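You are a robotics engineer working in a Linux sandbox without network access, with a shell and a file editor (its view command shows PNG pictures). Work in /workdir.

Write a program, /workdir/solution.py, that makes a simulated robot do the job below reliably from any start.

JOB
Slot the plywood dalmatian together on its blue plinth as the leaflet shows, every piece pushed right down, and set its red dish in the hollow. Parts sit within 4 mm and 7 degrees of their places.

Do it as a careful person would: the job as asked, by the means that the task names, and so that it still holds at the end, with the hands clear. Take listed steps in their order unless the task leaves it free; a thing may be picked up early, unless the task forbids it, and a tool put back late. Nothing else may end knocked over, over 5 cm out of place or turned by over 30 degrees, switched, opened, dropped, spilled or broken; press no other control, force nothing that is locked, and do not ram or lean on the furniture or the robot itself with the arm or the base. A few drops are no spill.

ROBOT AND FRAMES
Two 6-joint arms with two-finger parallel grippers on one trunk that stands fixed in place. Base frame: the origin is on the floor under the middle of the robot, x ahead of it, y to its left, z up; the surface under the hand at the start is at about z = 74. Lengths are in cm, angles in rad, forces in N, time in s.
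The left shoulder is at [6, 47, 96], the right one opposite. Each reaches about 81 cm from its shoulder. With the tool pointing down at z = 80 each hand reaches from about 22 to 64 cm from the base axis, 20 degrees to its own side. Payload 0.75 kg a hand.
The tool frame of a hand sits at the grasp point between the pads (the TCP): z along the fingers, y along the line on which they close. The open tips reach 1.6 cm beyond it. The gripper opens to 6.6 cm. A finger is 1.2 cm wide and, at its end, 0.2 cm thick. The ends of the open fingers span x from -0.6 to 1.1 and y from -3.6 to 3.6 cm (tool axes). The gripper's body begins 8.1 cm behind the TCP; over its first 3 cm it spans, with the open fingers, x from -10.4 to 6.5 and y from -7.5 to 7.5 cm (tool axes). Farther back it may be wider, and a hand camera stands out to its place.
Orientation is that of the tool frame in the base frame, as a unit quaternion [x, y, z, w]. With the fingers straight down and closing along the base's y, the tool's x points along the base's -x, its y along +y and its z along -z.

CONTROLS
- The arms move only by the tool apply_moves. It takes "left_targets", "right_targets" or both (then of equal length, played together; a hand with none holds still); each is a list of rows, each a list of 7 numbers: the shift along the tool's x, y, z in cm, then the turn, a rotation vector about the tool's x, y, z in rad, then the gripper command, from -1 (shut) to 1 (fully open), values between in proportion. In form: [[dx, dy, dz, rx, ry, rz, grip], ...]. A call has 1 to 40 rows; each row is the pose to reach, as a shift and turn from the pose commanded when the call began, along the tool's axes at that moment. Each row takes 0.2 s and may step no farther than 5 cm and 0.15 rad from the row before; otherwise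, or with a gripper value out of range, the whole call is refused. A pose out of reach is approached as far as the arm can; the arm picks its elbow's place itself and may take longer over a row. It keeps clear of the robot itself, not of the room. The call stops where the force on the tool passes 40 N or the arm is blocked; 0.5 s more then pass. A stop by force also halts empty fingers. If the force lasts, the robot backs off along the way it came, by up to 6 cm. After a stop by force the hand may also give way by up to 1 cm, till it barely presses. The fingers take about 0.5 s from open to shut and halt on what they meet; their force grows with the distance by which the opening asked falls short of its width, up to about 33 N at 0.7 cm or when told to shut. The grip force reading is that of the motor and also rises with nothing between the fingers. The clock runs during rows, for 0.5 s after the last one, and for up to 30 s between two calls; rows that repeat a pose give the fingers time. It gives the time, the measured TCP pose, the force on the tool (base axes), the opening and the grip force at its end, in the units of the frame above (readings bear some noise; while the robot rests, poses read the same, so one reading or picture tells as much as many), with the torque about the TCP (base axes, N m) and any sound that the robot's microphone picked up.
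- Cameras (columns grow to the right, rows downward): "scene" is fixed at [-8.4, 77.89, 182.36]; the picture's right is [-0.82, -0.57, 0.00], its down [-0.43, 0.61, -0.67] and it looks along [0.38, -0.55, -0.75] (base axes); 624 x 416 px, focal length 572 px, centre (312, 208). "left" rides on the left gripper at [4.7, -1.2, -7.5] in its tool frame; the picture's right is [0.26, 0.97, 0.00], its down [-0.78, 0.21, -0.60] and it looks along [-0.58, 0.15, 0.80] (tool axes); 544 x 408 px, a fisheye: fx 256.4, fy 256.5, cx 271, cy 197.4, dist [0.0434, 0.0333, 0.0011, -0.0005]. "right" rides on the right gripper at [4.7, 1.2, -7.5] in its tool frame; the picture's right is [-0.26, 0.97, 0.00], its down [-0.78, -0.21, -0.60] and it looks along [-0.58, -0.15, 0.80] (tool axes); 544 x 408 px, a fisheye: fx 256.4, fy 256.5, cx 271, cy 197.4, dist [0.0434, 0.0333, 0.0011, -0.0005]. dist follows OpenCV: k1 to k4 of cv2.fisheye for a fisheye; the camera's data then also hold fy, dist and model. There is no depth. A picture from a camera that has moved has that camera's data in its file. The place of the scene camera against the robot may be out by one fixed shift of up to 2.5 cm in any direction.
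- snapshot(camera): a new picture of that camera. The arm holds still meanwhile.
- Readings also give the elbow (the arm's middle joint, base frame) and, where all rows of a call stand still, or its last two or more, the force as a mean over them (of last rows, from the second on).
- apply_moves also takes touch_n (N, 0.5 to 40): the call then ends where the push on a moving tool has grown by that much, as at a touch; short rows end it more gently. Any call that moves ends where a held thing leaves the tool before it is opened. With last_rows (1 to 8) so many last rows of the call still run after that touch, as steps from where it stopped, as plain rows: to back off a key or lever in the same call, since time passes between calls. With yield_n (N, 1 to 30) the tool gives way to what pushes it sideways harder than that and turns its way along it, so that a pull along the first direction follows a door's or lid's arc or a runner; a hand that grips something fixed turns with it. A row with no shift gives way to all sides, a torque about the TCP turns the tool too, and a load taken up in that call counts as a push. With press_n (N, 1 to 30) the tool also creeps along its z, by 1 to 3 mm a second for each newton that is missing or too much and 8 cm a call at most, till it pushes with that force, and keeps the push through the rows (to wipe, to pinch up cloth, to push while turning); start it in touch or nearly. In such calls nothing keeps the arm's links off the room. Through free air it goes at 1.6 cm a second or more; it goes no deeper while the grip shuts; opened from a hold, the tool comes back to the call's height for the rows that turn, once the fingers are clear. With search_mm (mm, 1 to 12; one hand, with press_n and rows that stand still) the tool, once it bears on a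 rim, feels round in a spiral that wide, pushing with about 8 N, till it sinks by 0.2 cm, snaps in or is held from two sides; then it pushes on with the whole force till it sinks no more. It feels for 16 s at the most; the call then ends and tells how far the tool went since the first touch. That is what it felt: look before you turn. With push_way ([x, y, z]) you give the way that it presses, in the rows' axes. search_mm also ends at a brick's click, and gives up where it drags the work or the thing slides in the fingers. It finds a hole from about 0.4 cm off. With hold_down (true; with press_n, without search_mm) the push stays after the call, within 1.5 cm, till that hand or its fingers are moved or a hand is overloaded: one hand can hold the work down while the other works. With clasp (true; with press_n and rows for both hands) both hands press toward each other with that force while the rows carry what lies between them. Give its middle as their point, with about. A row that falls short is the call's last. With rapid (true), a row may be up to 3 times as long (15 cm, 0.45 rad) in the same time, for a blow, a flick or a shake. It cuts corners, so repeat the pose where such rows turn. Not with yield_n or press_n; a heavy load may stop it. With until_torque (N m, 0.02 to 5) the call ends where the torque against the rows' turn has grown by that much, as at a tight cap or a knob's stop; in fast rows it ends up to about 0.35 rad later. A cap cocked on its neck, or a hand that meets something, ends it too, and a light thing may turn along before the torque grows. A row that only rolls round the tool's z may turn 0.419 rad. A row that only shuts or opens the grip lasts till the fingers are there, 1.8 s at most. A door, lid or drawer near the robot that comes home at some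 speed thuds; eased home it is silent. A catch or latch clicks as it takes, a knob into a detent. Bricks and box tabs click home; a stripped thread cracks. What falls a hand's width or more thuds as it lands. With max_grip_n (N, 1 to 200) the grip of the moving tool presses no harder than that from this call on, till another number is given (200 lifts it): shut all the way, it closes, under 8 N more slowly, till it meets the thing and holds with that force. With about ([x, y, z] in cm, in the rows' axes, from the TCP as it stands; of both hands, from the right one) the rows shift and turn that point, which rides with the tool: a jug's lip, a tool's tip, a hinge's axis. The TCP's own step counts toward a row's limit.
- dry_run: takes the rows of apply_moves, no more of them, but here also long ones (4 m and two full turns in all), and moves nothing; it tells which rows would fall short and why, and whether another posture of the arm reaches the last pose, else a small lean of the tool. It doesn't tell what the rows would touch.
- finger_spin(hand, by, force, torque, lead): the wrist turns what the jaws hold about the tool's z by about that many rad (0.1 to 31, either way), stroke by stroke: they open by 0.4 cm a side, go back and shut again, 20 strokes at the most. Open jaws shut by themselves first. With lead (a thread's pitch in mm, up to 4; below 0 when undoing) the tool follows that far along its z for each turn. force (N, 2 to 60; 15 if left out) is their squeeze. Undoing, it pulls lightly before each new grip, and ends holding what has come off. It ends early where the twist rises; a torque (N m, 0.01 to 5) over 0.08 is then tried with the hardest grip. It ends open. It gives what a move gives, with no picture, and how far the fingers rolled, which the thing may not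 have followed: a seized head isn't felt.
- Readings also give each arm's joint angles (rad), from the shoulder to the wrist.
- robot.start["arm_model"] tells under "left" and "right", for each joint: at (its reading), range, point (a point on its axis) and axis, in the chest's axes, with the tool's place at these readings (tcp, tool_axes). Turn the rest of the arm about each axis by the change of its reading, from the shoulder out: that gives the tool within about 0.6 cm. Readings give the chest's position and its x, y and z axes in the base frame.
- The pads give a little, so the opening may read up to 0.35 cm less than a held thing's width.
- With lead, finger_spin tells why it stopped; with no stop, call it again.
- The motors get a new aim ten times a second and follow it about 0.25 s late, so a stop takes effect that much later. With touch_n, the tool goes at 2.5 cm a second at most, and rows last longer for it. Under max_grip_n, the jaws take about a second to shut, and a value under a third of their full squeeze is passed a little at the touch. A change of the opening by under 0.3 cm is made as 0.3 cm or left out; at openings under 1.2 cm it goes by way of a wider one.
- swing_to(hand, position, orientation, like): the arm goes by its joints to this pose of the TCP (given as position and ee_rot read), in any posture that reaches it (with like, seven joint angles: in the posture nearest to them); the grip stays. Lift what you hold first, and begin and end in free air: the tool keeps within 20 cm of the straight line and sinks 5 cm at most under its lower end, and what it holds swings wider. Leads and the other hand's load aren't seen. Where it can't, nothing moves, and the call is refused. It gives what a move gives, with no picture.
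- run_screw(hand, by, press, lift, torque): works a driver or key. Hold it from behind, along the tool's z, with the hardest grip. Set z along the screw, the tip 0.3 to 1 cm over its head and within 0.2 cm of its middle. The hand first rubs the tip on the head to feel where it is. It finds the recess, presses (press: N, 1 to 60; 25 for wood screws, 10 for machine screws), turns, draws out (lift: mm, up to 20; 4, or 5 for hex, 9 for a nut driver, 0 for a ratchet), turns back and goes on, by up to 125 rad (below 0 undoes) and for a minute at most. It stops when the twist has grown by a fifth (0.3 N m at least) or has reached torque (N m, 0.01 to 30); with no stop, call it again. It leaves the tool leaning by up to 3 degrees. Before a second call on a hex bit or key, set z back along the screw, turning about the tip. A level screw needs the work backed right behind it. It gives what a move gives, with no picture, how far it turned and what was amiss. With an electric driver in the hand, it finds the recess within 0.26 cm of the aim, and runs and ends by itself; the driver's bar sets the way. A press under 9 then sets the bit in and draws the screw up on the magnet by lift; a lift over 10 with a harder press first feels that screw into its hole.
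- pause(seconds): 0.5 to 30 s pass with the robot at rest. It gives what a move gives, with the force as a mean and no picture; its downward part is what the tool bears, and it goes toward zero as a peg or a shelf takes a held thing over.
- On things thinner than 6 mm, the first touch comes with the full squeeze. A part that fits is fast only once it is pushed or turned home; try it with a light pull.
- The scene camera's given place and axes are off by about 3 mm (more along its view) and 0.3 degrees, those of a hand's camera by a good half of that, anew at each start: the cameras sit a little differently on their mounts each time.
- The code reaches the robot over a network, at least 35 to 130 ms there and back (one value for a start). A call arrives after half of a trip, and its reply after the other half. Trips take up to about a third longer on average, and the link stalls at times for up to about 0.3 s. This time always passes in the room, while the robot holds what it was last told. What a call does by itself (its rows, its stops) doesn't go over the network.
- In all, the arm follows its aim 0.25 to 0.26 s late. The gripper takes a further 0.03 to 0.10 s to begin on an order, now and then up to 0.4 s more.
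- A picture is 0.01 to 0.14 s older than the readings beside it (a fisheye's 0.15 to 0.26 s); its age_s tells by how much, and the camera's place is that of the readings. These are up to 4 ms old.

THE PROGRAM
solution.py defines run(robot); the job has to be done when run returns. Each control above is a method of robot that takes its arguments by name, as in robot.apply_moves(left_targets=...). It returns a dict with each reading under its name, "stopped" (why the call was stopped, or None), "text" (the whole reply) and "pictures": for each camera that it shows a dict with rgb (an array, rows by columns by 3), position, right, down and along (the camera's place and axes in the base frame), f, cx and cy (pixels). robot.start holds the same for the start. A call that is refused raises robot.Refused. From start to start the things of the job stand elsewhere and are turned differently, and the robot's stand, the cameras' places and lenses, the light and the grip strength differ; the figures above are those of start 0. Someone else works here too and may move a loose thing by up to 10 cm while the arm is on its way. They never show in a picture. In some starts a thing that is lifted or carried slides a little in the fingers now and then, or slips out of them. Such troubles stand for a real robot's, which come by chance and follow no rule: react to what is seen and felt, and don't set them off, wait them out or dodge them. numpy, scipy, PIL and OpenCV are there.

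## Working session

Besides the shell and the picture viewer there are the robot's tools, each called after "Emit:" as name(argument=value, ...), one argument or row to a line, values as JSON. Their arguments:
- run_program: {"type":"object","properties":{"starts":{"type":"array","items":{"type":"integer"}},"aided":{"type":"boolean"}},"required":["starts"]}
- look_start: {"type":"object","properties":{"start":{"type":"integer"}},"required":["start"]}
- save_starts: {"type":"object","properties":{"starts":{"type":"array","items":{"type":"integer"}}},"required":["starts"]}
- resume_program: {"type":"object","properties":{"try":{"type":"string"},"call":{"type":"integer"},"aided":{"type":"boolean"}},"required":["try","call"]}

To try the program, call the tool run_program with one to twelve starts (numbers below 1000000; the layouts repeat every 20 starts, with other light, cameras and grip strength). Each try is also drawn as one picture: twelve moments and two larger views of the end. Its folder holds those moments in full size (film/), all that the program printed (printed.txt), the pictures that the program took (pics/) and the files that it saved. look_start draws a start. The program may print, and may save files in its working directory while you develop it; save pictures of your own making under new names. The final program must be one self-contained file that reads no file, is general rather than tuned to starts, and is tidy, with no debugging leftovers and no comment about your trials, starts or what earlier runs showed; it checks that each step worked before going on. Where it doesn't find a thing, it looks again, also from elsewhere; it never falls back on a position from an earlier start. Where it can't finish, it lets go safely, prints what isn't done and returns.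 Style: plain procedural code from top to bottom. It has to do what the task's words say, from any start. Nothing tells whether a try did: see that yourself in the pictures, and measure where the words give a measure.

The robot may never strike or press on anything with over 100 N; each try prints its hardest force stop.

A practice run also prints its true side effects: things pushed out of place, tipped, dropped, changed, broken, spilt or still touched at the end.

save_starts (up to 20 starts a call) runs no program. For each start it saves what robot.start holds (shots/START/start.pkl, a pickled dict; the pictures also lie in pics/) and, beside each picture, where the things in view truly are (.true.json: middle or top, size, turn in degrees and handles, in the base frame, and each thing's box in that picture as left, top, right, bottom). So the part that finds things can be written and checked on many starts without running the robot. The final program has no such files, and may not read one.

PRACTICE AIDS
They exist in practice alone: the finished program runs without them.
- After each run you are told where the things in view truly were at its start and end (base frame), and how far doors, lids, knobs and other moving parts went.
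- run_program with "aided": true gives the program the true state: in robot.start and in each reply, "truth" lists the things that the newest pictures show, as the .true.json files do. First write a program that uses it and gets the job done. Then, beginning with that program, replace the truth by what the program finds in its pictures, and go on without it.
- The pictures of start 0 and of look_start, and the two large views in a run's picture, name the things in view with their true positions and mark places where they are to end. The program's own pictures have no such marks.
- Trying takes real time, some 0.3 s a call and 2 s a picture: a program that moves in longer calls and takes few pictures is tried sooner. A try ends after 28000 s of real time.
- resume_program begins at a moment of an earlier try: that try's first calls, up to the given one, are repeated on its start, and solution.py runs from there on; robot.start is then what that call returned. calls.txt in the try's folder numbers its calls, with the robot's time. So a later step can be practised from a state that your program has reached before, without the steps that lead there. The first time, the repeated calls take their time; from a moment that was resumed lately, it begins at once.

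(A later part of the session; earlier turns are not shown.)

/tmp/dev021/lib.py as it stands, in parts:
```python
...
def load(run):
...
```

View /tmp/x.png

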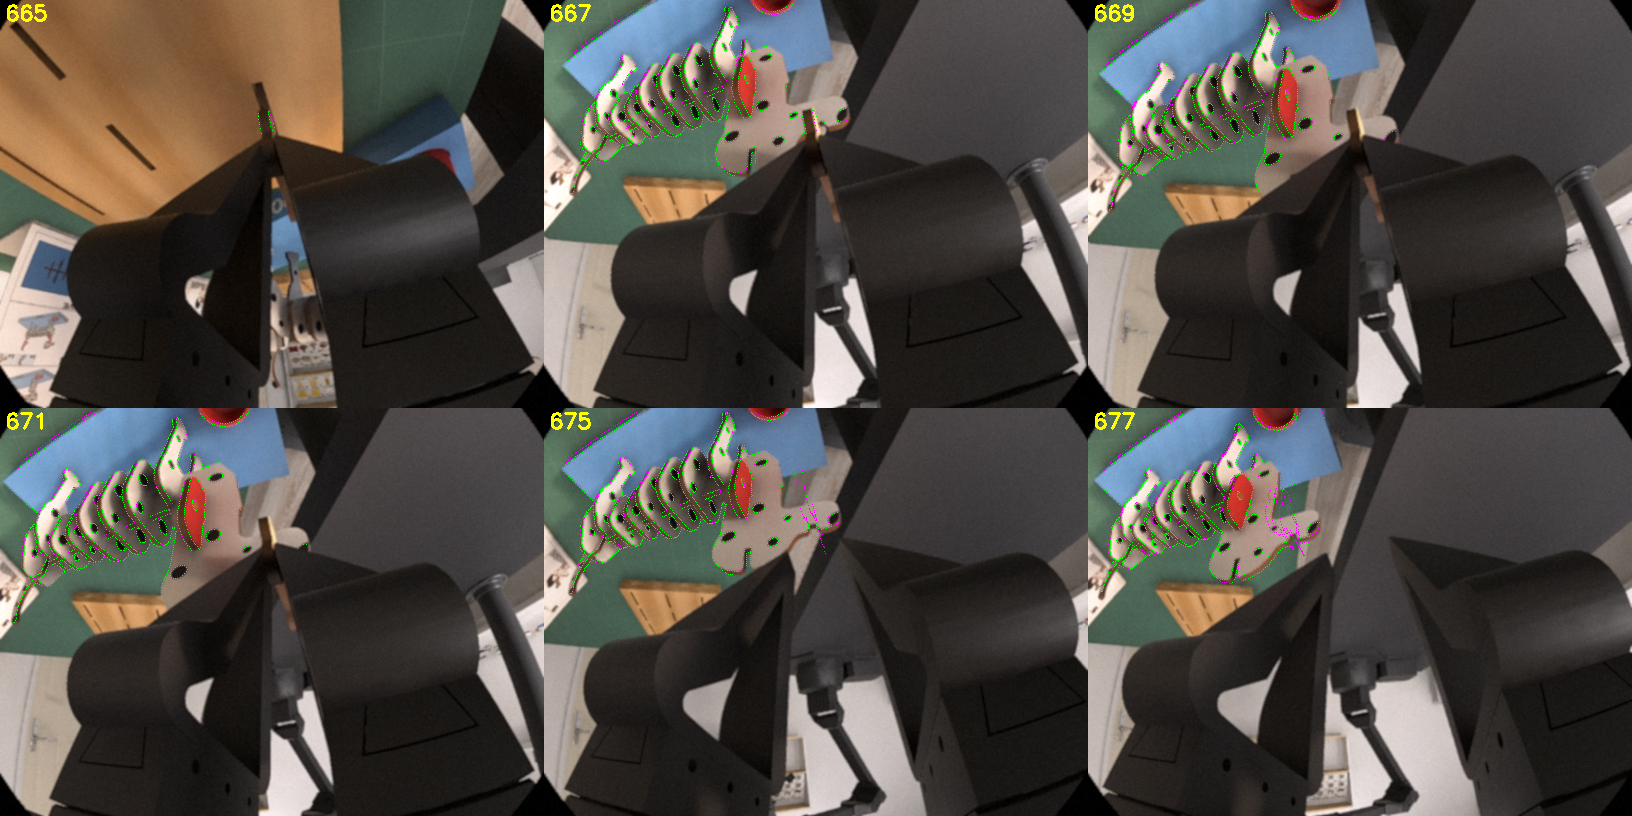

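```bash
cd /workdir && cat dev/p3_parts.py
```

```text
# ---------------------------------------------------------------- the kit

def pairs(text):
    return [tuple(float(x) for x in pair.split(',')) for pair in text.split()]


def mirrored(text):
    """A symmetric outline from its right half."""
    half = pairs(text)
    return half + [(-u, v) for u, v in reversed(half) if u > 0]


def slot(u, mouth, floor):
    """A chamfered slot in an outline that runs anticlockwise."""
    s = np.sign(floor - mouth)
    return [(u - 0.36 * s, mouth), (u - 0.215 * s, mouth + 0.28 * s), (u - 0.215 * s, floor),
            (u + 0.215 * s, floor), (u + 0.215 * s, mouth + 0.28 * s), (u + 0.36 * s, mouth)]


def spots(text, colour='spot'):
    """Ellipses, each given by its middle, its two radii and the angle of the first."""
    return [(circle(0, 0, 1) * (a, b) @ turn('z', angle)[:2, :2].T + (u, v), colour)
            for u, v, a, b, angle in pairs(text)]


def plywood(outline, face='white', marks=()):
    return make_shape(outline, 0.4, face, 'cut', marks)


def dish_shape():
    """A round slab with the rim drawn on it, over a slightly wider foot."""
    top = make_shape(circle(0, 0, 2.15, 32), 2.4, 'dish rim', 'dish', [(circle(0, 0, 1.85, 32), 'dish')], faces=1)
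    foot = make_shape(circle(0, 0, 2.28, 32), 0.8, 'dish', 'dish', faces=1)
    return dict(top, feet=[(foot, -0.8)], points=np.r_[top['points'], foot['points'] - (0, 0, 1.6)],
                ways=np.r_[top['ways'], foot['ways']])


SHAPES = {
    'front legs': plywood(mirrored(
        '.95,6.75 1.12,6.65 1.2,6.45 1.2,2.25 .96,1.97 .9,1.83 .9,1.15 1.25,1.15 1.25,.31 1.45,0 2.44,0 2.65,.31 '
        '2.65,1.15 3,1.15 3,1.75 2.86,2.04 2.6,2.28 2.6,7.5 2.7,8 2.7,9.62 2.64,10 2.37,10.5 1.96,10.81 1.41,10.95 '
        '.36,10.95 .215,10.67 .215,9.15'),
        marks=spots('1.9,3.57,.28,.34,166 -1.89,5.15,.33,.39,12 1.69,7.75,.33,.39,122 -1.5,9.13,.42,.49,105')),
    'hind legs': plywood(mirrored(
        '.41,6.75 .61,6.56 .77,5.94 1.06,5.38 1.34,5.09 1.7,4.78 1.7,2.3 1.4,2.01 1.3,1.85 1.3,1.15 1.7,1.15 1.7,.31 '
        '1.9,0 2.9,0 3.1,.31 3.1,1.15 3.5,1.15 3.5,1.74 3.42,1.97 3.28,2.11 2.9,2.3 2.9,5.63 3.06,6.07 3.22,6.73 '
        '3.29,7.57 3.23,8.38 3.02,9.14 2.71,9.73 2.21,10.19 2.09,10.47 1.95,10.66 1.66,10.87 1.31,10.95 .36,10.95 '
        '.215,10.67 .215,9.15'),
        marks=spots('-2.29,3.75,.29,.34,101 2,6.75,.42,.49,9 -2,8.13,.5,.59,170 1.4,9.54,.33,.39,51')),
    'backbone': plywood(
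        pairs('-11,6.4 -10.62,2.37 -9.45,0') + slot(-6, 0, 2) + slot(7.2, 0, 2) + pairs('10.8,0 10.98,2.85 10.78,3')
        + slot(9.4, 3, 1.6) + pairs('7.87,3 7.6,3.9 7.4,4')
        + [p for u in (5, 2.8, 0.6, -1.6, -3.8) for p in slot(u, 4, 2)] + pairs('-5.8,4 -6.54,6.2 -6.7,6.4')
        + slot(-8.4, 6.4, 5),
        marks=spots('-.54,1,.41,.49,63 3.86,1,.41,.49,175 8.35,1.22,.33,.38,129 -4.92,1.2,.41,.49,131 '
                    '-9.21,2,.5,.59,42 1.66,2.6,.33,.39,29 -2.73,2.8,.33,.39,99 6.06,2.82,.33,.39,138 '
                    '-7.42,4.4,.41,.49,97')),
    'large rib': plywood(mirrored(
        '.215,3 .215,.28 .36,0 1.19,0 1.63,.07 2.05,.24 2.35,.46 2.69,.9 2.86,1.35 2.9,1.66 2.9,4.2 2.86,4.63 '
        '2.68,5.14 2.4,5.49 2.05,5.77 1.61,5.95 1.21,6'),
        marks=spots('-1.49,1.61,.33,.39,106 1.8,2.41,.5,.59,144 -.2,4,.25,.29,45 -1.7,4.2,.55,.64,58 1.2,5,.38,.44,7')),
    'small rib': plywood(mirrored(
        '.215,1.8 .215,.28 .36,0 1.2,.02 1.56,.15 1.74,.29 1.99,.62 2.1,1 2.1,3.3 2.04,3.68 1.81,4.06 1.46,4.31 '
        '1.15,4.4'),
        marks=spots('-1.2,1.41,.37,.44,175 1.09,3.01,.46,.54,164 -.8,3.6,.25,.29,89')),
    'collar': plywood(mirrored(
        '.215,1.2 .215,.28 .36,0 1.2,0 1.78,.17 2,.4 2.17,.72 2.3,1.2 2.3,3.93 2.15,4.49 1.98,4.75 1.71,4.96 1.3,5.1 '
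        '.36,5.1 .215,4.82 .215,3.9'), 'red', spots('1.4,2.58,.3,.3,0 -1.4,2.58,.3,.3,0', 'stud')),
    'rump': plywood(mirrored(
        '.215,1.8 .215,.28 .36,0 1.72,0 2.19,.16 2.46,.42 2.59,.74 2.59,2.47 2.47,2.94 1.56,5.08 1.34,5.33 1.07,5.46 '
        '.73,5.5 .36,5.5 .215,5.22 .215,4.4'),
        marks=spots('1.59,1.02,.29,.34,99 -1.4,2.01,.5,.59,128 1.19,3.21,.33,.39,6')),
    'tail': plywood(
        pairs('-1.55,.15 -1.43,0') + slot(-0.47, 0, 1.25)
        + pairs('.95,0 1.09,.1 1.09,2 1.33,2.73 1.48,3.27 1.55,3.98 1.54,4.44 1.39,5.19 1.17,5.69 .77,6.38 .45,6.6 '
                '.24,6.59 .06,6.48 .02,6.27 .33,5.73 .52,5.25 .59,4.68 .5,3.98 .39,3.6 .15,3.1 -.31,2.5 -.63,2.2 '
                '-.93,2.01 -1.49,1.96 -1.55,1.78'),
        marks=spots('.63,3,.34,.4,73 1.04,4.58,.26,.3,166 .45,6.15,.42,.42,0')),
    'head': plywood(
        pairs('-3.83,4.43 -3.9,4.06 -3.89,3.27 -3.77,2.92 -3.51,2.66 -3.28,2.56 -2.9,2.53 -.95,2.53 -.62,2.32 -.49,2 '
              '-.49,0') + slot(1.92, 0, 1.4)
        + pairs('3.52,0 3.52,3.11 3.59,3.41 3.79,3.77 3.9,4.48 3.78,5.11 3.42,5.74 2.88,6.21 2.18,6.52')
        + slot(1.53, 6.58, 5) + pairs('.5,6.51 -.2,6.2 -.66,5.83 -1.12,5.14 -1.31,4.94 -1.51,4.85')
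        + slot(-2.27, 4.84, 4.34) + pairs('-3.21,4.84 -3.46,4.78 -3.69,4.62'),
        marks=spots('1.01,1.64,.42,.5,20 -.88,3.34,.21,.25,120 2.92,3.63,.42,.5,97 -3.6,4.26,.45,.5,153 .03,5.03,.32,.32,0')),
    'bone': plywood(mirrored(
        '.215,1.4 .215,1 .36,.75 1.6,.75 1.65,.3 1.9,.06 2.25,0 2.6,.1 2.9,.4 3,.78 2.9,1.15 2.7,1.45 2.9,1.75 3,2.12 '
        '2.9,2.5 2.6,2.8 2.25,2.9 1.9,2.84 1.65,2.6 1.6,2.15'), 'tan'),
    'ears': plywood(mirrored(
        '.215,1.95 .215,1.07 .36,.8 1.26,.8 1.4,.67 1.68,.26 2,.02 2.6,0 2.79,.11 3,.43 3.13,.87 3.19,1.43 3.13,2.11 '
        '2.98,2.77 2.65,3.49 2.35,3.85 2.06,4.06 1.7,4.1 1.43,4.04 1.14,4.1'), 'black'),
    'dish': dish_shape(),
    'plinth': make_shape(
        rectangle(0, 0, 30, 13), 2.8, 'blue', 'blue side',
        [(rectangle(u, side * v, 0.68, 1.68), 'blue slot') for u, v in ((-6.4, 1.95), (6.8, 2.4)) for side in (1, -1)]
        + [(circle(-11.17, -3.29, 2.35, 32), 'hollow')], 0.3),
    'rack': make_shape(rectangle(0, 0, 24, 21), 2.4, 'wood', 'wood side', step=0.3)}

UPRIGHT = turn('x', 90)

# Each rack's pieces, with their places (u, v) on it.
RACKS = {
    'left rack': {'hind legs': (-7.2, 8.25), 'front legs': (1.0, 8.25), 'rump': (8.2, 8.25),
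                  'large rib a': (-7.15, 0.75), 'small rib a': (0.85, 0.75), 'large rib b': (8.1, 0.75),
                  'ears': (-7.2, -6.75), 'large rib c': (1.05, -6.75), 'small rib b': (8.2, -6.75)},
    'right rack': {'backbone': (0.0, 8.25), 'head': (-6.2, 0.75), 'tail': (2.2, 0.75), 'collar': (8.45, 0.75),
                   'bone': (-6.25, -6.75), 'dish': (5.0, -5.8)}}


def kind_of(name):
    return name[:-2] if 'rib' in name else name.split()[-1] if 'rack' in name else name


def racked(rack, name):
    """A piece's pose on its rack."""
    u, v = RACKS[rack][name]
    return pose((u, v, 1.2)) if name == 'dish' else pose((u, v, 0), UPRIGHT)


# The leaflet's steps. For each piece: its place (u, z) on the plinth and the pieces that it slots into.
STEPS = {
    'dish': (-11.17, 2.0, ()),
    'front legs': (-6.4, 0.25, ()),
    'hind legs': (6.8, 0.25, ()),
    'backbone': (-0.4, 7.4, ('front legs', 'hind legs')),
    'large rib a': (-4.2, 6.4, ('backbone',)),
    'large rib b': (-2.0, 6.4, ('backbone',)),
    'large rib c': (0.2, 6.4, ('backbone',)),
    'small rib a': (2.4, 7.6, ('backbone',)),
    'small rib b': (4.6, 7.6, ('backbone',)),
    'collar': (-8.8, 11.2, ('backbone',)),
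    'rump': (9.0, 7.2, ('backbone',)),
    'tail': (9.47, 10.35, ('rump',)),
    'head': (-10.72, 13.7, ('collar',)),
    'bone': (-12.99, 16.64, ('head',)),
    'ears': (-9.19, 16.75, ('head',))}

# For each kind of piece: the points (u, v) that have to meet their slots, and the heights above its place at
# which it can catch on a rim: first where the two slots' mouths meet, then where a mouth meets a slot's floor.
JOINTS = {
    'dish': ([(2, 0), (0, 2), (-2, 0), (0, -2)], [0.6]), 'front legs': ([(-1.95, 0), (1.95, 0)], [1.15]),
    'hind legs': ([(-2.4, 0), (2.4, 0)], [1.15]), 'backbone': ([(-6, 2), (7.2, 2)], [3.8, 2.0]),
    'large rib': ([(0, 3)], [5.0, 3.0, 2.0]), 'small rib': ([(0, 1.8)], [3.8, 2.0]),
    'collar': ([(0, 1.2)], [2.6, 1.4]), 'rump': ([(0, 1.8)], [3.2, 1.8]), 'tail': ([(-0.47, 1.25)], [2.35, 1.25]),
    'head': ([(1.92, 1.4)], [2.6, 1.4]), 'bone': ([(0, 1.4)], [1.15, 0.65]), 'ears': ([(0, 1.95)], [2.73, 1.58])}
LENGTHWISE = ('backbone', 'tail', 'head')
HOLLOW_V = -3.29

# Where the fingertips go on each kind of piece: (u, v, the way along u that the wrist leans).
GRIPS = {
    'front legs': [(0.3, 7.8, 1)], 'hind legs': [(0.3, 7.8, 1)], 'large rib': [(1.2, 4.05, 1)],
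    'small rib': [(1.1, 2.6, 1)], 'collar': [(1.1, 2.7, 1)], 'rump': [(1.0, 3.1, 1)], 'ears': [(1.5, 1.7, 1)],
    'bone': [(2.0, 1.55, 1)], 'head': [(1.5, 3.7, -1), (2.1, 3.7, 1)], 'tail': [(1.2, 3.3, -1), (0.5, 3.3, 1)],
    'backbone': [(0.2, 1.65, -1), (-2.0, 1.65, -1), (-6.9, 4.0, -1), (-1.2, 1.65, 1), (3.2, 1.65, 1), (5.5, 1.65, 1)]}
FINGERTIP = np.array([0.45, 0.0, 1.65])


def seated(name, way=1):
    """A piece's pose on the plinth; a piece that stands across the dog may face either way."""
    u, z = STEPS[name][:2]
    if name == 'dish':
        return pose((u, HOLLOW_V, z), turn('z', way))
    return pose((u, 0, z), UPRIGHT if name in LENGTHWISE else turn('z', 90 * way) @ UPRIGHT)


def joint_points(name):
    return np.array([(u, v, 0) for u, v in JOINTS[kind_of(name)][0]])


def joint_frame(name):
    return pose(joint_points(name).mean(0))


def hand_for(name):
    return 'left' if name in RACKS['left rack'] else 'right'
```

```bash
cd /workdir && cat > /tmp/bone.py <<'E'
import pickle,numpy as np,sys,glob,re
for d in sorted(glob.glob('/workdir/runs/019_*')+glob.glob('/workdir/runs/02[013]_*')):
    t=open(d+'/debug.txt').read()
    ms=re.findall(r'drop (\[\[.*\]\]) (\d+)',t)
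    if not ms: continue
    L=pickle.load(open(d+'/log.pkl','rb'))
    for s,n in ms:
        n=int(n); out=[]
        for i in (n-1,n):
            r=L[i][1]; tr={x['name'].split()[-1]:x for x in r.get('truth',[])}
            if 'bone' not in tr or 'head' not in tr: out.append('?'); continue
            b,h=tr['bone'],tr['head']; a=np.radians(h['yaw']); dd=np.array(b['centre'])-h['centre']
            u=np.array([np.cos(a),np.sin(a)]); v=np.array([-u[1],u[0]])
            out.append(f"along {abs(dd[:2]@u):.2f} across {dd[:2]@v:.2f} z {b['centre'][2]} yaw {(b['yaw']-h['yaw'])%180-90:.0f} tilt {b['tilt']} htilt {h['tilt']} F {r.get('right_force')}")
        print(d[14:],s,' || '.join(out))
E
python3 /tmp/bone.py
```

```text
021_start0 [[-0.01 -0.01  0.78]] along 2.20 across 0.08 z 94.4 yaw -1 tilt 1 htilt 0 F [1.6, 4.0, -0.9] || along 2.20 across -0.02 z 93.5 yaw 0 tilt 0 htilt 0 F [2.2, 5.9, -0.3]
021_start10 [[ 0.03 -0.08  0.67]] along 2.53 across 0.04 z 93.8 yaw 0 tilt 4 htilt 23 F [-2.4, -2.0, -0.5] || along 3.40 across 4.87 z 77.9 yaw 28 tilt 122 htilt 135 F [-1.7, -3.4, -0.9]
021_start13 [[ 0.09 -0.07  0.8 ]] along 2.21 across -0.08 z 94.2 yaw 1 tilt 1 htilt 1 F [0.8, 0.5, 1.7] || along 2.30 across 0.02 z 93.5 yaw 1 tilt 0 htilt 0 F [-1.2, -0.8, 1.0]
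021_start16 [[-0.06  0.    0.66]] along 2.28 across 0.09 z 94.2 yaw 1 tilt 1 htilt 0 F [-0.7, -2.4, -0.2] || along 2.25 across -0.01 z 93.5 yaw 1 tilt 0 htilt 0 F [0.0, -0.6, 0.8]
021_start18 [[-0.02 -0.49  0.36]] along 2.21 across -0.01 z 93.9 yaw -3 tilt 1 htilt 5 F [-1.9, -1.9, -0.4] || along 2.32 across -0.10 z 93.5 yaw 0 tilt 6 htilt 5 F [-1.7, -4.9, -0.8]
021_start18 [[ 0.07 -0.05  0.66]] along 2.22 across -0.03 z 94.2 yaw -5 tilt 1 htilt 4 F [3.3, 5.6, -1.7] || along 2.23 across -0.13 z 93.5 yaw 0 tilt 5 htilt 4 F [3.2, 5.3, -1.1]
021_start18 [[ 0.03 -0.07  0.72]] along 2.25 across -0.19 z 94.5 yaw -6 tilt 2 htilt 4 F [-2.2, -4.5, -0.8] || along 2.33 across -0.08 z 93.5 yaw -1 tilt 3 htilt 4 F [-1.7, -2.2, -0.3]
021_start18 [[0.01 0.04 0.95]] along 2.33 across -0.12 z 94.6 yaw -5 tilt 2 htilt 4 F None || along 2.32 across -0.02 z 93.5 yaw -3 tilt 4 htilt 5 F [-0.3, 0.0, 0.5]
021_start4 [[ 0.02 -0.04  0.79]] along 2.22 across -0.07 z 94.3 yaw 0 tilt 0 htilt 0 F [0.2, 0.2, 2.5] || along 2.22 across -0.07 z 93.5 yaw 0 tilt 0 htilt 0 F [1.0, -0.5, 1.9]
021_start6 [[0.11 0.09 0.76]] along 2.10 across 0.14 z 94.4 yaw 0 tilt 0 htilt 2 F [-1.4, -3.4, -0.9] || along 2.20 across 0.04 z 93.5 yaw 0 tilt 0 htilt 0 F [-2.0, -4.4, -0.4]
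021_start8 [[-0.04  0.05  0.6 ]] along 2.31 across 0.07 z 94.1 yaw -1 tilt 1 htilt 0 F [-0.5, -1.6, -2.0] || along 2.28 across -0.03 z 93.5 yaw -1 tilt 0 htilt 0 F [-0.2, 0.2, -1.3]
021_start9 [[-0.03 -0.04  0.67]] along 2.31 across 0.04 z 94.2 yaw 1 tilt 0 htilt 0 F [-1.9, -3.0, -0.2] || along 2.30 across -0.06 z 93.5 yaw 0 tilt 0 htilt 0 F [-1.7, -4.4, -1.6]
023_start0 [[0.05 0.   0.92]] along 2.30 across -0.04 z 94.5 yaw 1 tilt 1 htilt 0 F [-2.0, -1.5, -1.3] || along 2.30 across -0.04 z 93.5 yaw 0 tilt 0 htilt 0 F [2.2, 1.8, -0.6]
023_start1 [[-0.18 -0.09  0.57]] along 2.40 across 0.07 z 94.1 yaw 0 tilt 0 htilt 0 F [-1.3, -1.9, -0.5] || along 2.30 across 0.06 z 93.5 yaw 0 tilt 0 htilt 0 F [-1.3, -1.7, 0.4]
023_start10 [[-0.02 -0.09  0.71]] along 2.26 across -0.03 z 94.2 yaw -1 tilt 1 htilt 1 F [-2.1, -3.8, -0.5] || along 2.26 across -0.03 z 93.5 yaw 0 tilt 0 htilt 0 F [-2.9, -5.5, -0.7]
023_start2 [[-0.04  0.01  0.82]] along 2.30 across -0.02 z 94.4 yaw -1 tilt 0 htilt 1 F [0.5, 1.3, 2.8] || along 2.30 across -0.02 z 93.5 yaw -1 tilt 0 htilt 0 F [0.6, 0.7, 0.9]
023_start3 [[0.09 0.01 0.81]] along 2.16 across 0.09 z 94.2 yaw 0 tilt 1 htilt 0 F [4.4, 4.6, 0.1] || along 2.22 across 0.01 z 93.5 yaw 0 tilt 0 htilt 0 F [3.8, 4.3, 0.5]
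023_start4 [[-0.01 -0.05  0.75]] along 2.31 across -0.07 z 94.4 yaw 0 tilt 1 htilt 0 F [0.0, 0.9, 2.9] || along 2.28 across 0.03 z 93.5 yaw 0 tilt 1 htilt 0 F [0.4, 2.0, 2.4]
023_start5 [[ 0.01 -0.07  0.82]] along 2.24 across -0.13 z 94.4 yaw 1 tilt 1 htilt 0 F [-0.6, 0.7, 1.5] || along 25.27 across -3.21 z 12.4 yaw -30 tilt 136 htilt 0 F [0.4, 1.5, 2.1]
023_start6 [[0.06 0.02 0.53]] along 2.20 across 0.02 z 94.0 yaw -1 tilt 0 htilt 1 F [1.5, 1.0, 2.2] || along 2.20 across 0.02 z 93.5 yaw -1 tilt 1 htilt 1 F [-1.0, -0.7, 0.3]
023_start7 [[0.12 0.04 0.74]] along 2.10 across -0.05 z 94.2 yaw 0 tilt 0 htilt 0 F [2.5, 3.6, 0.2] || along 2.33 across -0.06 z 93.5 yaw 0 tilt 0 htilt 0 F [2.6, 3.5, -0.2]
023_start8 [[-0.03  0.01  0.78]] along 2.33 across 0.02 z 94.4 yaw 1 tilt 1 htilt 0 F [-0.8, -5.0, -0.7] || along 2.28 across -0.07 z 93.5 yaw 0 tilt 0 htilt 0 F [0.9, 0.1, -0.2]
023_start9 [[-0.02  0.06  0.9 ]] along 2.31 across 0.08 z 94.5 yaw 0 tilt 1 htilt 0 F [0.6, 1.0, 2.7] || along 2.30 across 0.02 z 93.5 yaw -1 tilt 0 htilt 0 F [-1.6, -1.3, 1.0]
```

```bash
cd /workdir && cat dev/p2_arm.py dev/p4_motion.py
```

```text
# ---------------------------------------------------------------- arm kinematics

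SHOULDER = {'left': np.array([6.0, 47.0, 96.0]), 'right': np.array([6.0, -47.0, 96.0])}
SENSE = {'left': -1.0, 'right': 1.0}
UPPER_ARM = np.array([5.95, 0.0, 30.0])
UPPER_LENGTH = np.linalg.norm(UPPER_ARM)
FOREARM = 30.0
HAND = 19.98
GREATEST_LEAN = 1.37
DOWN = np.diag([-1.0, 1.0, -1.0])
HAND_BALLS = np.array([(4.8, 0, -8, 1.2)] + [(x, side * y, z, radius) for side in (1, -1) for x, y, z, radius in [
    (0, 3.9, -1.7, 1.3), (0, 3.4, -4.7, 2.7), (0, 4.2, -8.5, 3.3), (-7.9, 2.6, -10.2, 2.2)]])


def chain(hand, q):
    """The tool's pose at these six joint angles, with each joint's point and axis."""
    R, p = np.eye(3), SHOULDER[hand]
    points, axes = [], []
    for angle, axis, link in zip(q, 'zyyzyz', [0, UPPER_ARM, (0, 0, FOREARM), 0, 0, (0, 0, HAND)]):
        way = np.array([0.0, 1.0, 0.0]) if axis == 'y' else np.array([0.0, 0.0, SENSE[hand]])
        points.append(p)
        axes.append(R @ way)
        R = R @ Rot.from_rotvec(way * angle).as_matrix()
        p = p + R @ (np.zeros(3) + link)
    return pose(p, R), np.array(points), np.array(axes)


def wrist_of(hand, T):
    """The wrist's place from the shoulder, for one pose of the tool or many."""
    return T[..., :3, 3] - HAND * T[..., :3, 2] - SHOULDER[hand]


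def spare_stretch(hand, T):
    """How much farther the wrist could go, with the upper arm leaning no more than it may."""
    x, y, z = np.moveaxis(wrist_of(hand, T), -1, 0)
    out = np.hypot(x, y)
    lean = np.minimum(np.arctan2(out, z), GREATEST_LEAN)
    return FOREARM - np.hypot(out - UPPER_LENGTH * np.sin(lean), z - UPPER_LENGTH * np.cos(lean))


def off_body(T):
    """The hand's distance from the robot's platform and from the feet of its arms."""
    x, y, z = np.moveaxis(T[..., :3, :] @ np.c_[HAND_BALLS[:, :3], np.ones(len(HAND_BALLS))].T, -2, 0)
    platform = np.maximum(x - 17.8, 0) ** 2 + np.maximum(z - 82.6, 0) ** 2
    feet = np.maximum(np.hypot(x - 6, np.abs(y) - 47) - 9.5, 0) ** 2 + np.maximum(z - 104, 0) ** 2
    return (np.sqrt(np.minimum(platform, feet)) - HAND_BALLS[:, 3]).min(-1)


def spare_room(hand, T):
    return np.minimum(spare_stretch(hand, T), 4 * (off_body(T) - 1.2))


def joints_for(hand, T):
    """Joint angles with the elbow up; a pose too far off gives those of the straight arm."""
    x, y, z = np.moveaxis(wrist_of(hand, T), -1, 0)
    offset = np.arctan2(UPPER_ARM[0], UPPER_ARM[2])
    cosine = (x * x + y * y + z * z - UPPER_LENGTH ** 2 - FOREARM ** 2) / (2 * UPPER_LENGTH * FOREARM)
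    bend, swing = np.arccos(np.clip(cosine, -1, 1)), np.arctan2(y, x)
    lift = np.arctan2(np.hypot(x, y), z) - np.arctan2(FOREARM * np.sin(bend), UPPER_LENGTH + FOREARM * np.cos(bend))
    a, b, c = np.moveaxis(T[..., :3, :3], (-2, -1), (0, 1))
    a, b = np.cos(swing) * a + np.sin(swing) * b, np.cos(swing) * b - np.sin(swing) * a
    a, c = np.cos(lift + bend) * a - np.sin(lift + bend) * c, np.cos(lift + bend) * c + np.sin(lift + bend) * a
    s = SENSE[hand]
    return np.stack([s * swing, lift - offset, bend + offset, s * np.arctan2(b[2], a[2]),
                     np.arccos(np.clip(c[2], -1, 1)), s * np.arctan2(c[1], -c[0])], -1)


def leaning(position, bearing, tilt):
    """A tool pose that points down, with the camera toward the bearing and the wrist tilted that way (degrees)."""
    return pose(position, turn('z', bearing - 180) @ turn('y', -tilt) @ DOWN)


def bearing_of(way):
    return np.degrees(np.arctan2(way[1], way[0]))


# ---------------------------------------------------------------- moving the soft arms

FULL_OPENING = 6.6
FRICTION_LAG = np.array([5, 12, 5, 3, 3, 5]) * 1e-3
LEAST_MOVE = np.array([1.5, 2, 2, 3, 3, 3]) * 1e-3
JOINT_NOISE = np.array([2, 2.5, 5, 3, 4, 3]) * 1e-3
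STIFFNESS = np.array([63, 200, 200, 40, 70, 20]) * 100


def note_readings(reply):
    for hand in HANDS:
        arm = ARMS[hand]
        arm['read'] = pose(reply[hand + '_position'], Rot.from_quat(reply[hand + '_ee_rot']).as_matrix())
        arm['q'] = joints_for(hand, arm['read'])
        arm['opening'], arm['force'] = reply[hand + '_gripper_width'], reply[hand + '_force']


def start_arms(start):
    """Each joint rests off its command by a sag, and by a lag against the way it moved: 'trail' learns both."""
    for hand in HANDS:
        ARMS[hand] = {'grip': FULL_OPENING, 'trail': np.c_[np.zeros(6), FRICTION_LAG], 'residue': np.eye(4),
                      'trail doubt': np.tile(np.diag([8e-3, 2e-3]) ** 2, (6, 1, 1)), 'way': np.zeros(6),
                      'midplane': 0.0}
    note_readings(start)
    for arm in ARMS.values():
        arm['command'] = arm['q'].copy()


def learn_trail(arm, moved, travel):
    arm['trail doubt'] += np.diag([1.2e-2, 2e-3]) ** 2 * min(travel, 0.5) + np.diag([8e-4, 2e-4]) ** 2
    for j in np.nonzero(moved)[0]:
        h, P = np.array([1, -arm['way'][j]]), arm['trail doubt'][j]
        gain = P @ h / (h @ P @ h + JOINT_NOISE[j] ** 2)
        arm['trail'][j] += gain * (arm['q'][j] - arm['command'][j] - h @ arm['trail'][j])
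        P -= np.outer(gain, h @ P)
    arm['trail'][:, 1] = np.clip(arm['trail'][:, 1], 0.6 * FRICTION_LAG, 1.7 * FRICTION_LAG)


def forget_command(arm):
    """After a move that the robot ended in its own way, the command lies somewhere near the readings."""
    arm['command'], arm['trail'][:, 0] = arm['q'].copy(), 0
    arm['trail doubt'][:, 0, 0] += 12e-3 ** 2


def send(robot, hand, commands, **options):
    """Plays these joint commands, split into rows that are short enough. Tells whether they ran to their end."""
    arm = ARMS[hand]
    rows = [arm['command']]
    for q in commands:
        d = gap(chain(hand, rows[-1])[0], chain(hand, q)[0])
        n = int(max(np.linalg.norm(d[:3]) / 4, np.linalg.norm(d[3:]) / 0.12)) + 1
        rows += list(np.linspace(rows[-1], q, n + 1)[1:])
    grip = float(np.clip(2 * arm['grip'] / FULL_OPENING - 1, -1, 1))
    for first in range(1, len(rows), 40):
        base = chain(hand, arm['command'])[0]
        targets = [gap(base, chain(hand, q)[0]).tolist() + [grip] for q in rows[first:first + 40]]
        reply = robot.apply_moves(**{hand + '_targets': targets}, **options)
        note_readings(reply)
        arm['command'] = rows[first:first + 40][-1]
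        if reply['stopped'] or 'as far as' in reply['text']:
            forget_command(arm)
            return False
    return True


def follow(robot, hand, path, free=True, **options):
    """Moves the joints through these readings, leading each joint by its sag and lag."""
    arm = ARMS[hand]
    sag, lag = arm['trail'].T
    begin = last = arm['q']
    commands, slid = [arm['command']], np.zeros(6)
    for q in path:
        moves = np.abs(q - last) > LEAST_MOVE
        way = np.where(moves, np.sign(q - last), arm['way'])
        lead = np.where(moves, way * lag - sag, commands[-1] - last)
        if (way != arm['way']).any():
            commands.append(np.where(way != arm['way'], last + lead, commands[-1]))
        slid = np.where(way == arm['way'], slid, 0) + moves * np.abs(q - last)
        last, arm['way'] = np.where(moves, q, last), way
        commands.append(np.where(moves, q + lead, commands[-1]))
    arrived = send(robot, hand, commands[1:] + commands[-1:], **options)
    if arrived and free:
        slid = np.minimum(slid, np.abs(arm['q'] - begin) + 0.02 * (len(path) > 1))
        learn_trail(arm, slid > 3e-3, np.abs(arm['q'] - begin)[:3].sum())
    return arrived


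def shove(robot, hand, path):
    """Moves the joints through these readings against a load, adding what level force the fingertips need."""
    arm, force = ARMS[hand], np.zeros(2)
    sag, lag = arm['trail'].T
    for q in path + path[-1:] * 2:
        T, points, axes = chain(hand, q)
        lever = np.cross(axes, apply(T, FINGERTIP) - points)[:, :2]
        give = lever / STIFFNESS[:, None]
        arm['way'] = np.where(np.abs(q - arm['q']) > LEAST_MOVE, np.sign(q - arm['q']), arm['way'])
        command = q + arm['way'] * lag - sag + give @ force
        if not send(robot, hand, list(np.linspace(arm['command'], command, 4)[1:]) + [command]):
            return
        miss = apply(T, FINGERTIP) - apply(arm['read'], FINGERTIP)
        force += 0.8 * np.linalg.solve(lever.T @ give + 0.06 * np.eye(2), miss[:2])
        DEBUG('   shove', miss, force, FORCE(hand))
        if np.linalg.norm(force) > 24 or abs(miss[2]) > 1.1 or (q is path[-1] and np.linalg.norm(miss[:2]) < 0.3):
            return


def set_grip(robot, hand, opening, **options):
    ARMS[hand]['grip'] = opening
    send(robot, hand, [ARMS[hand]['command']], **options)
```

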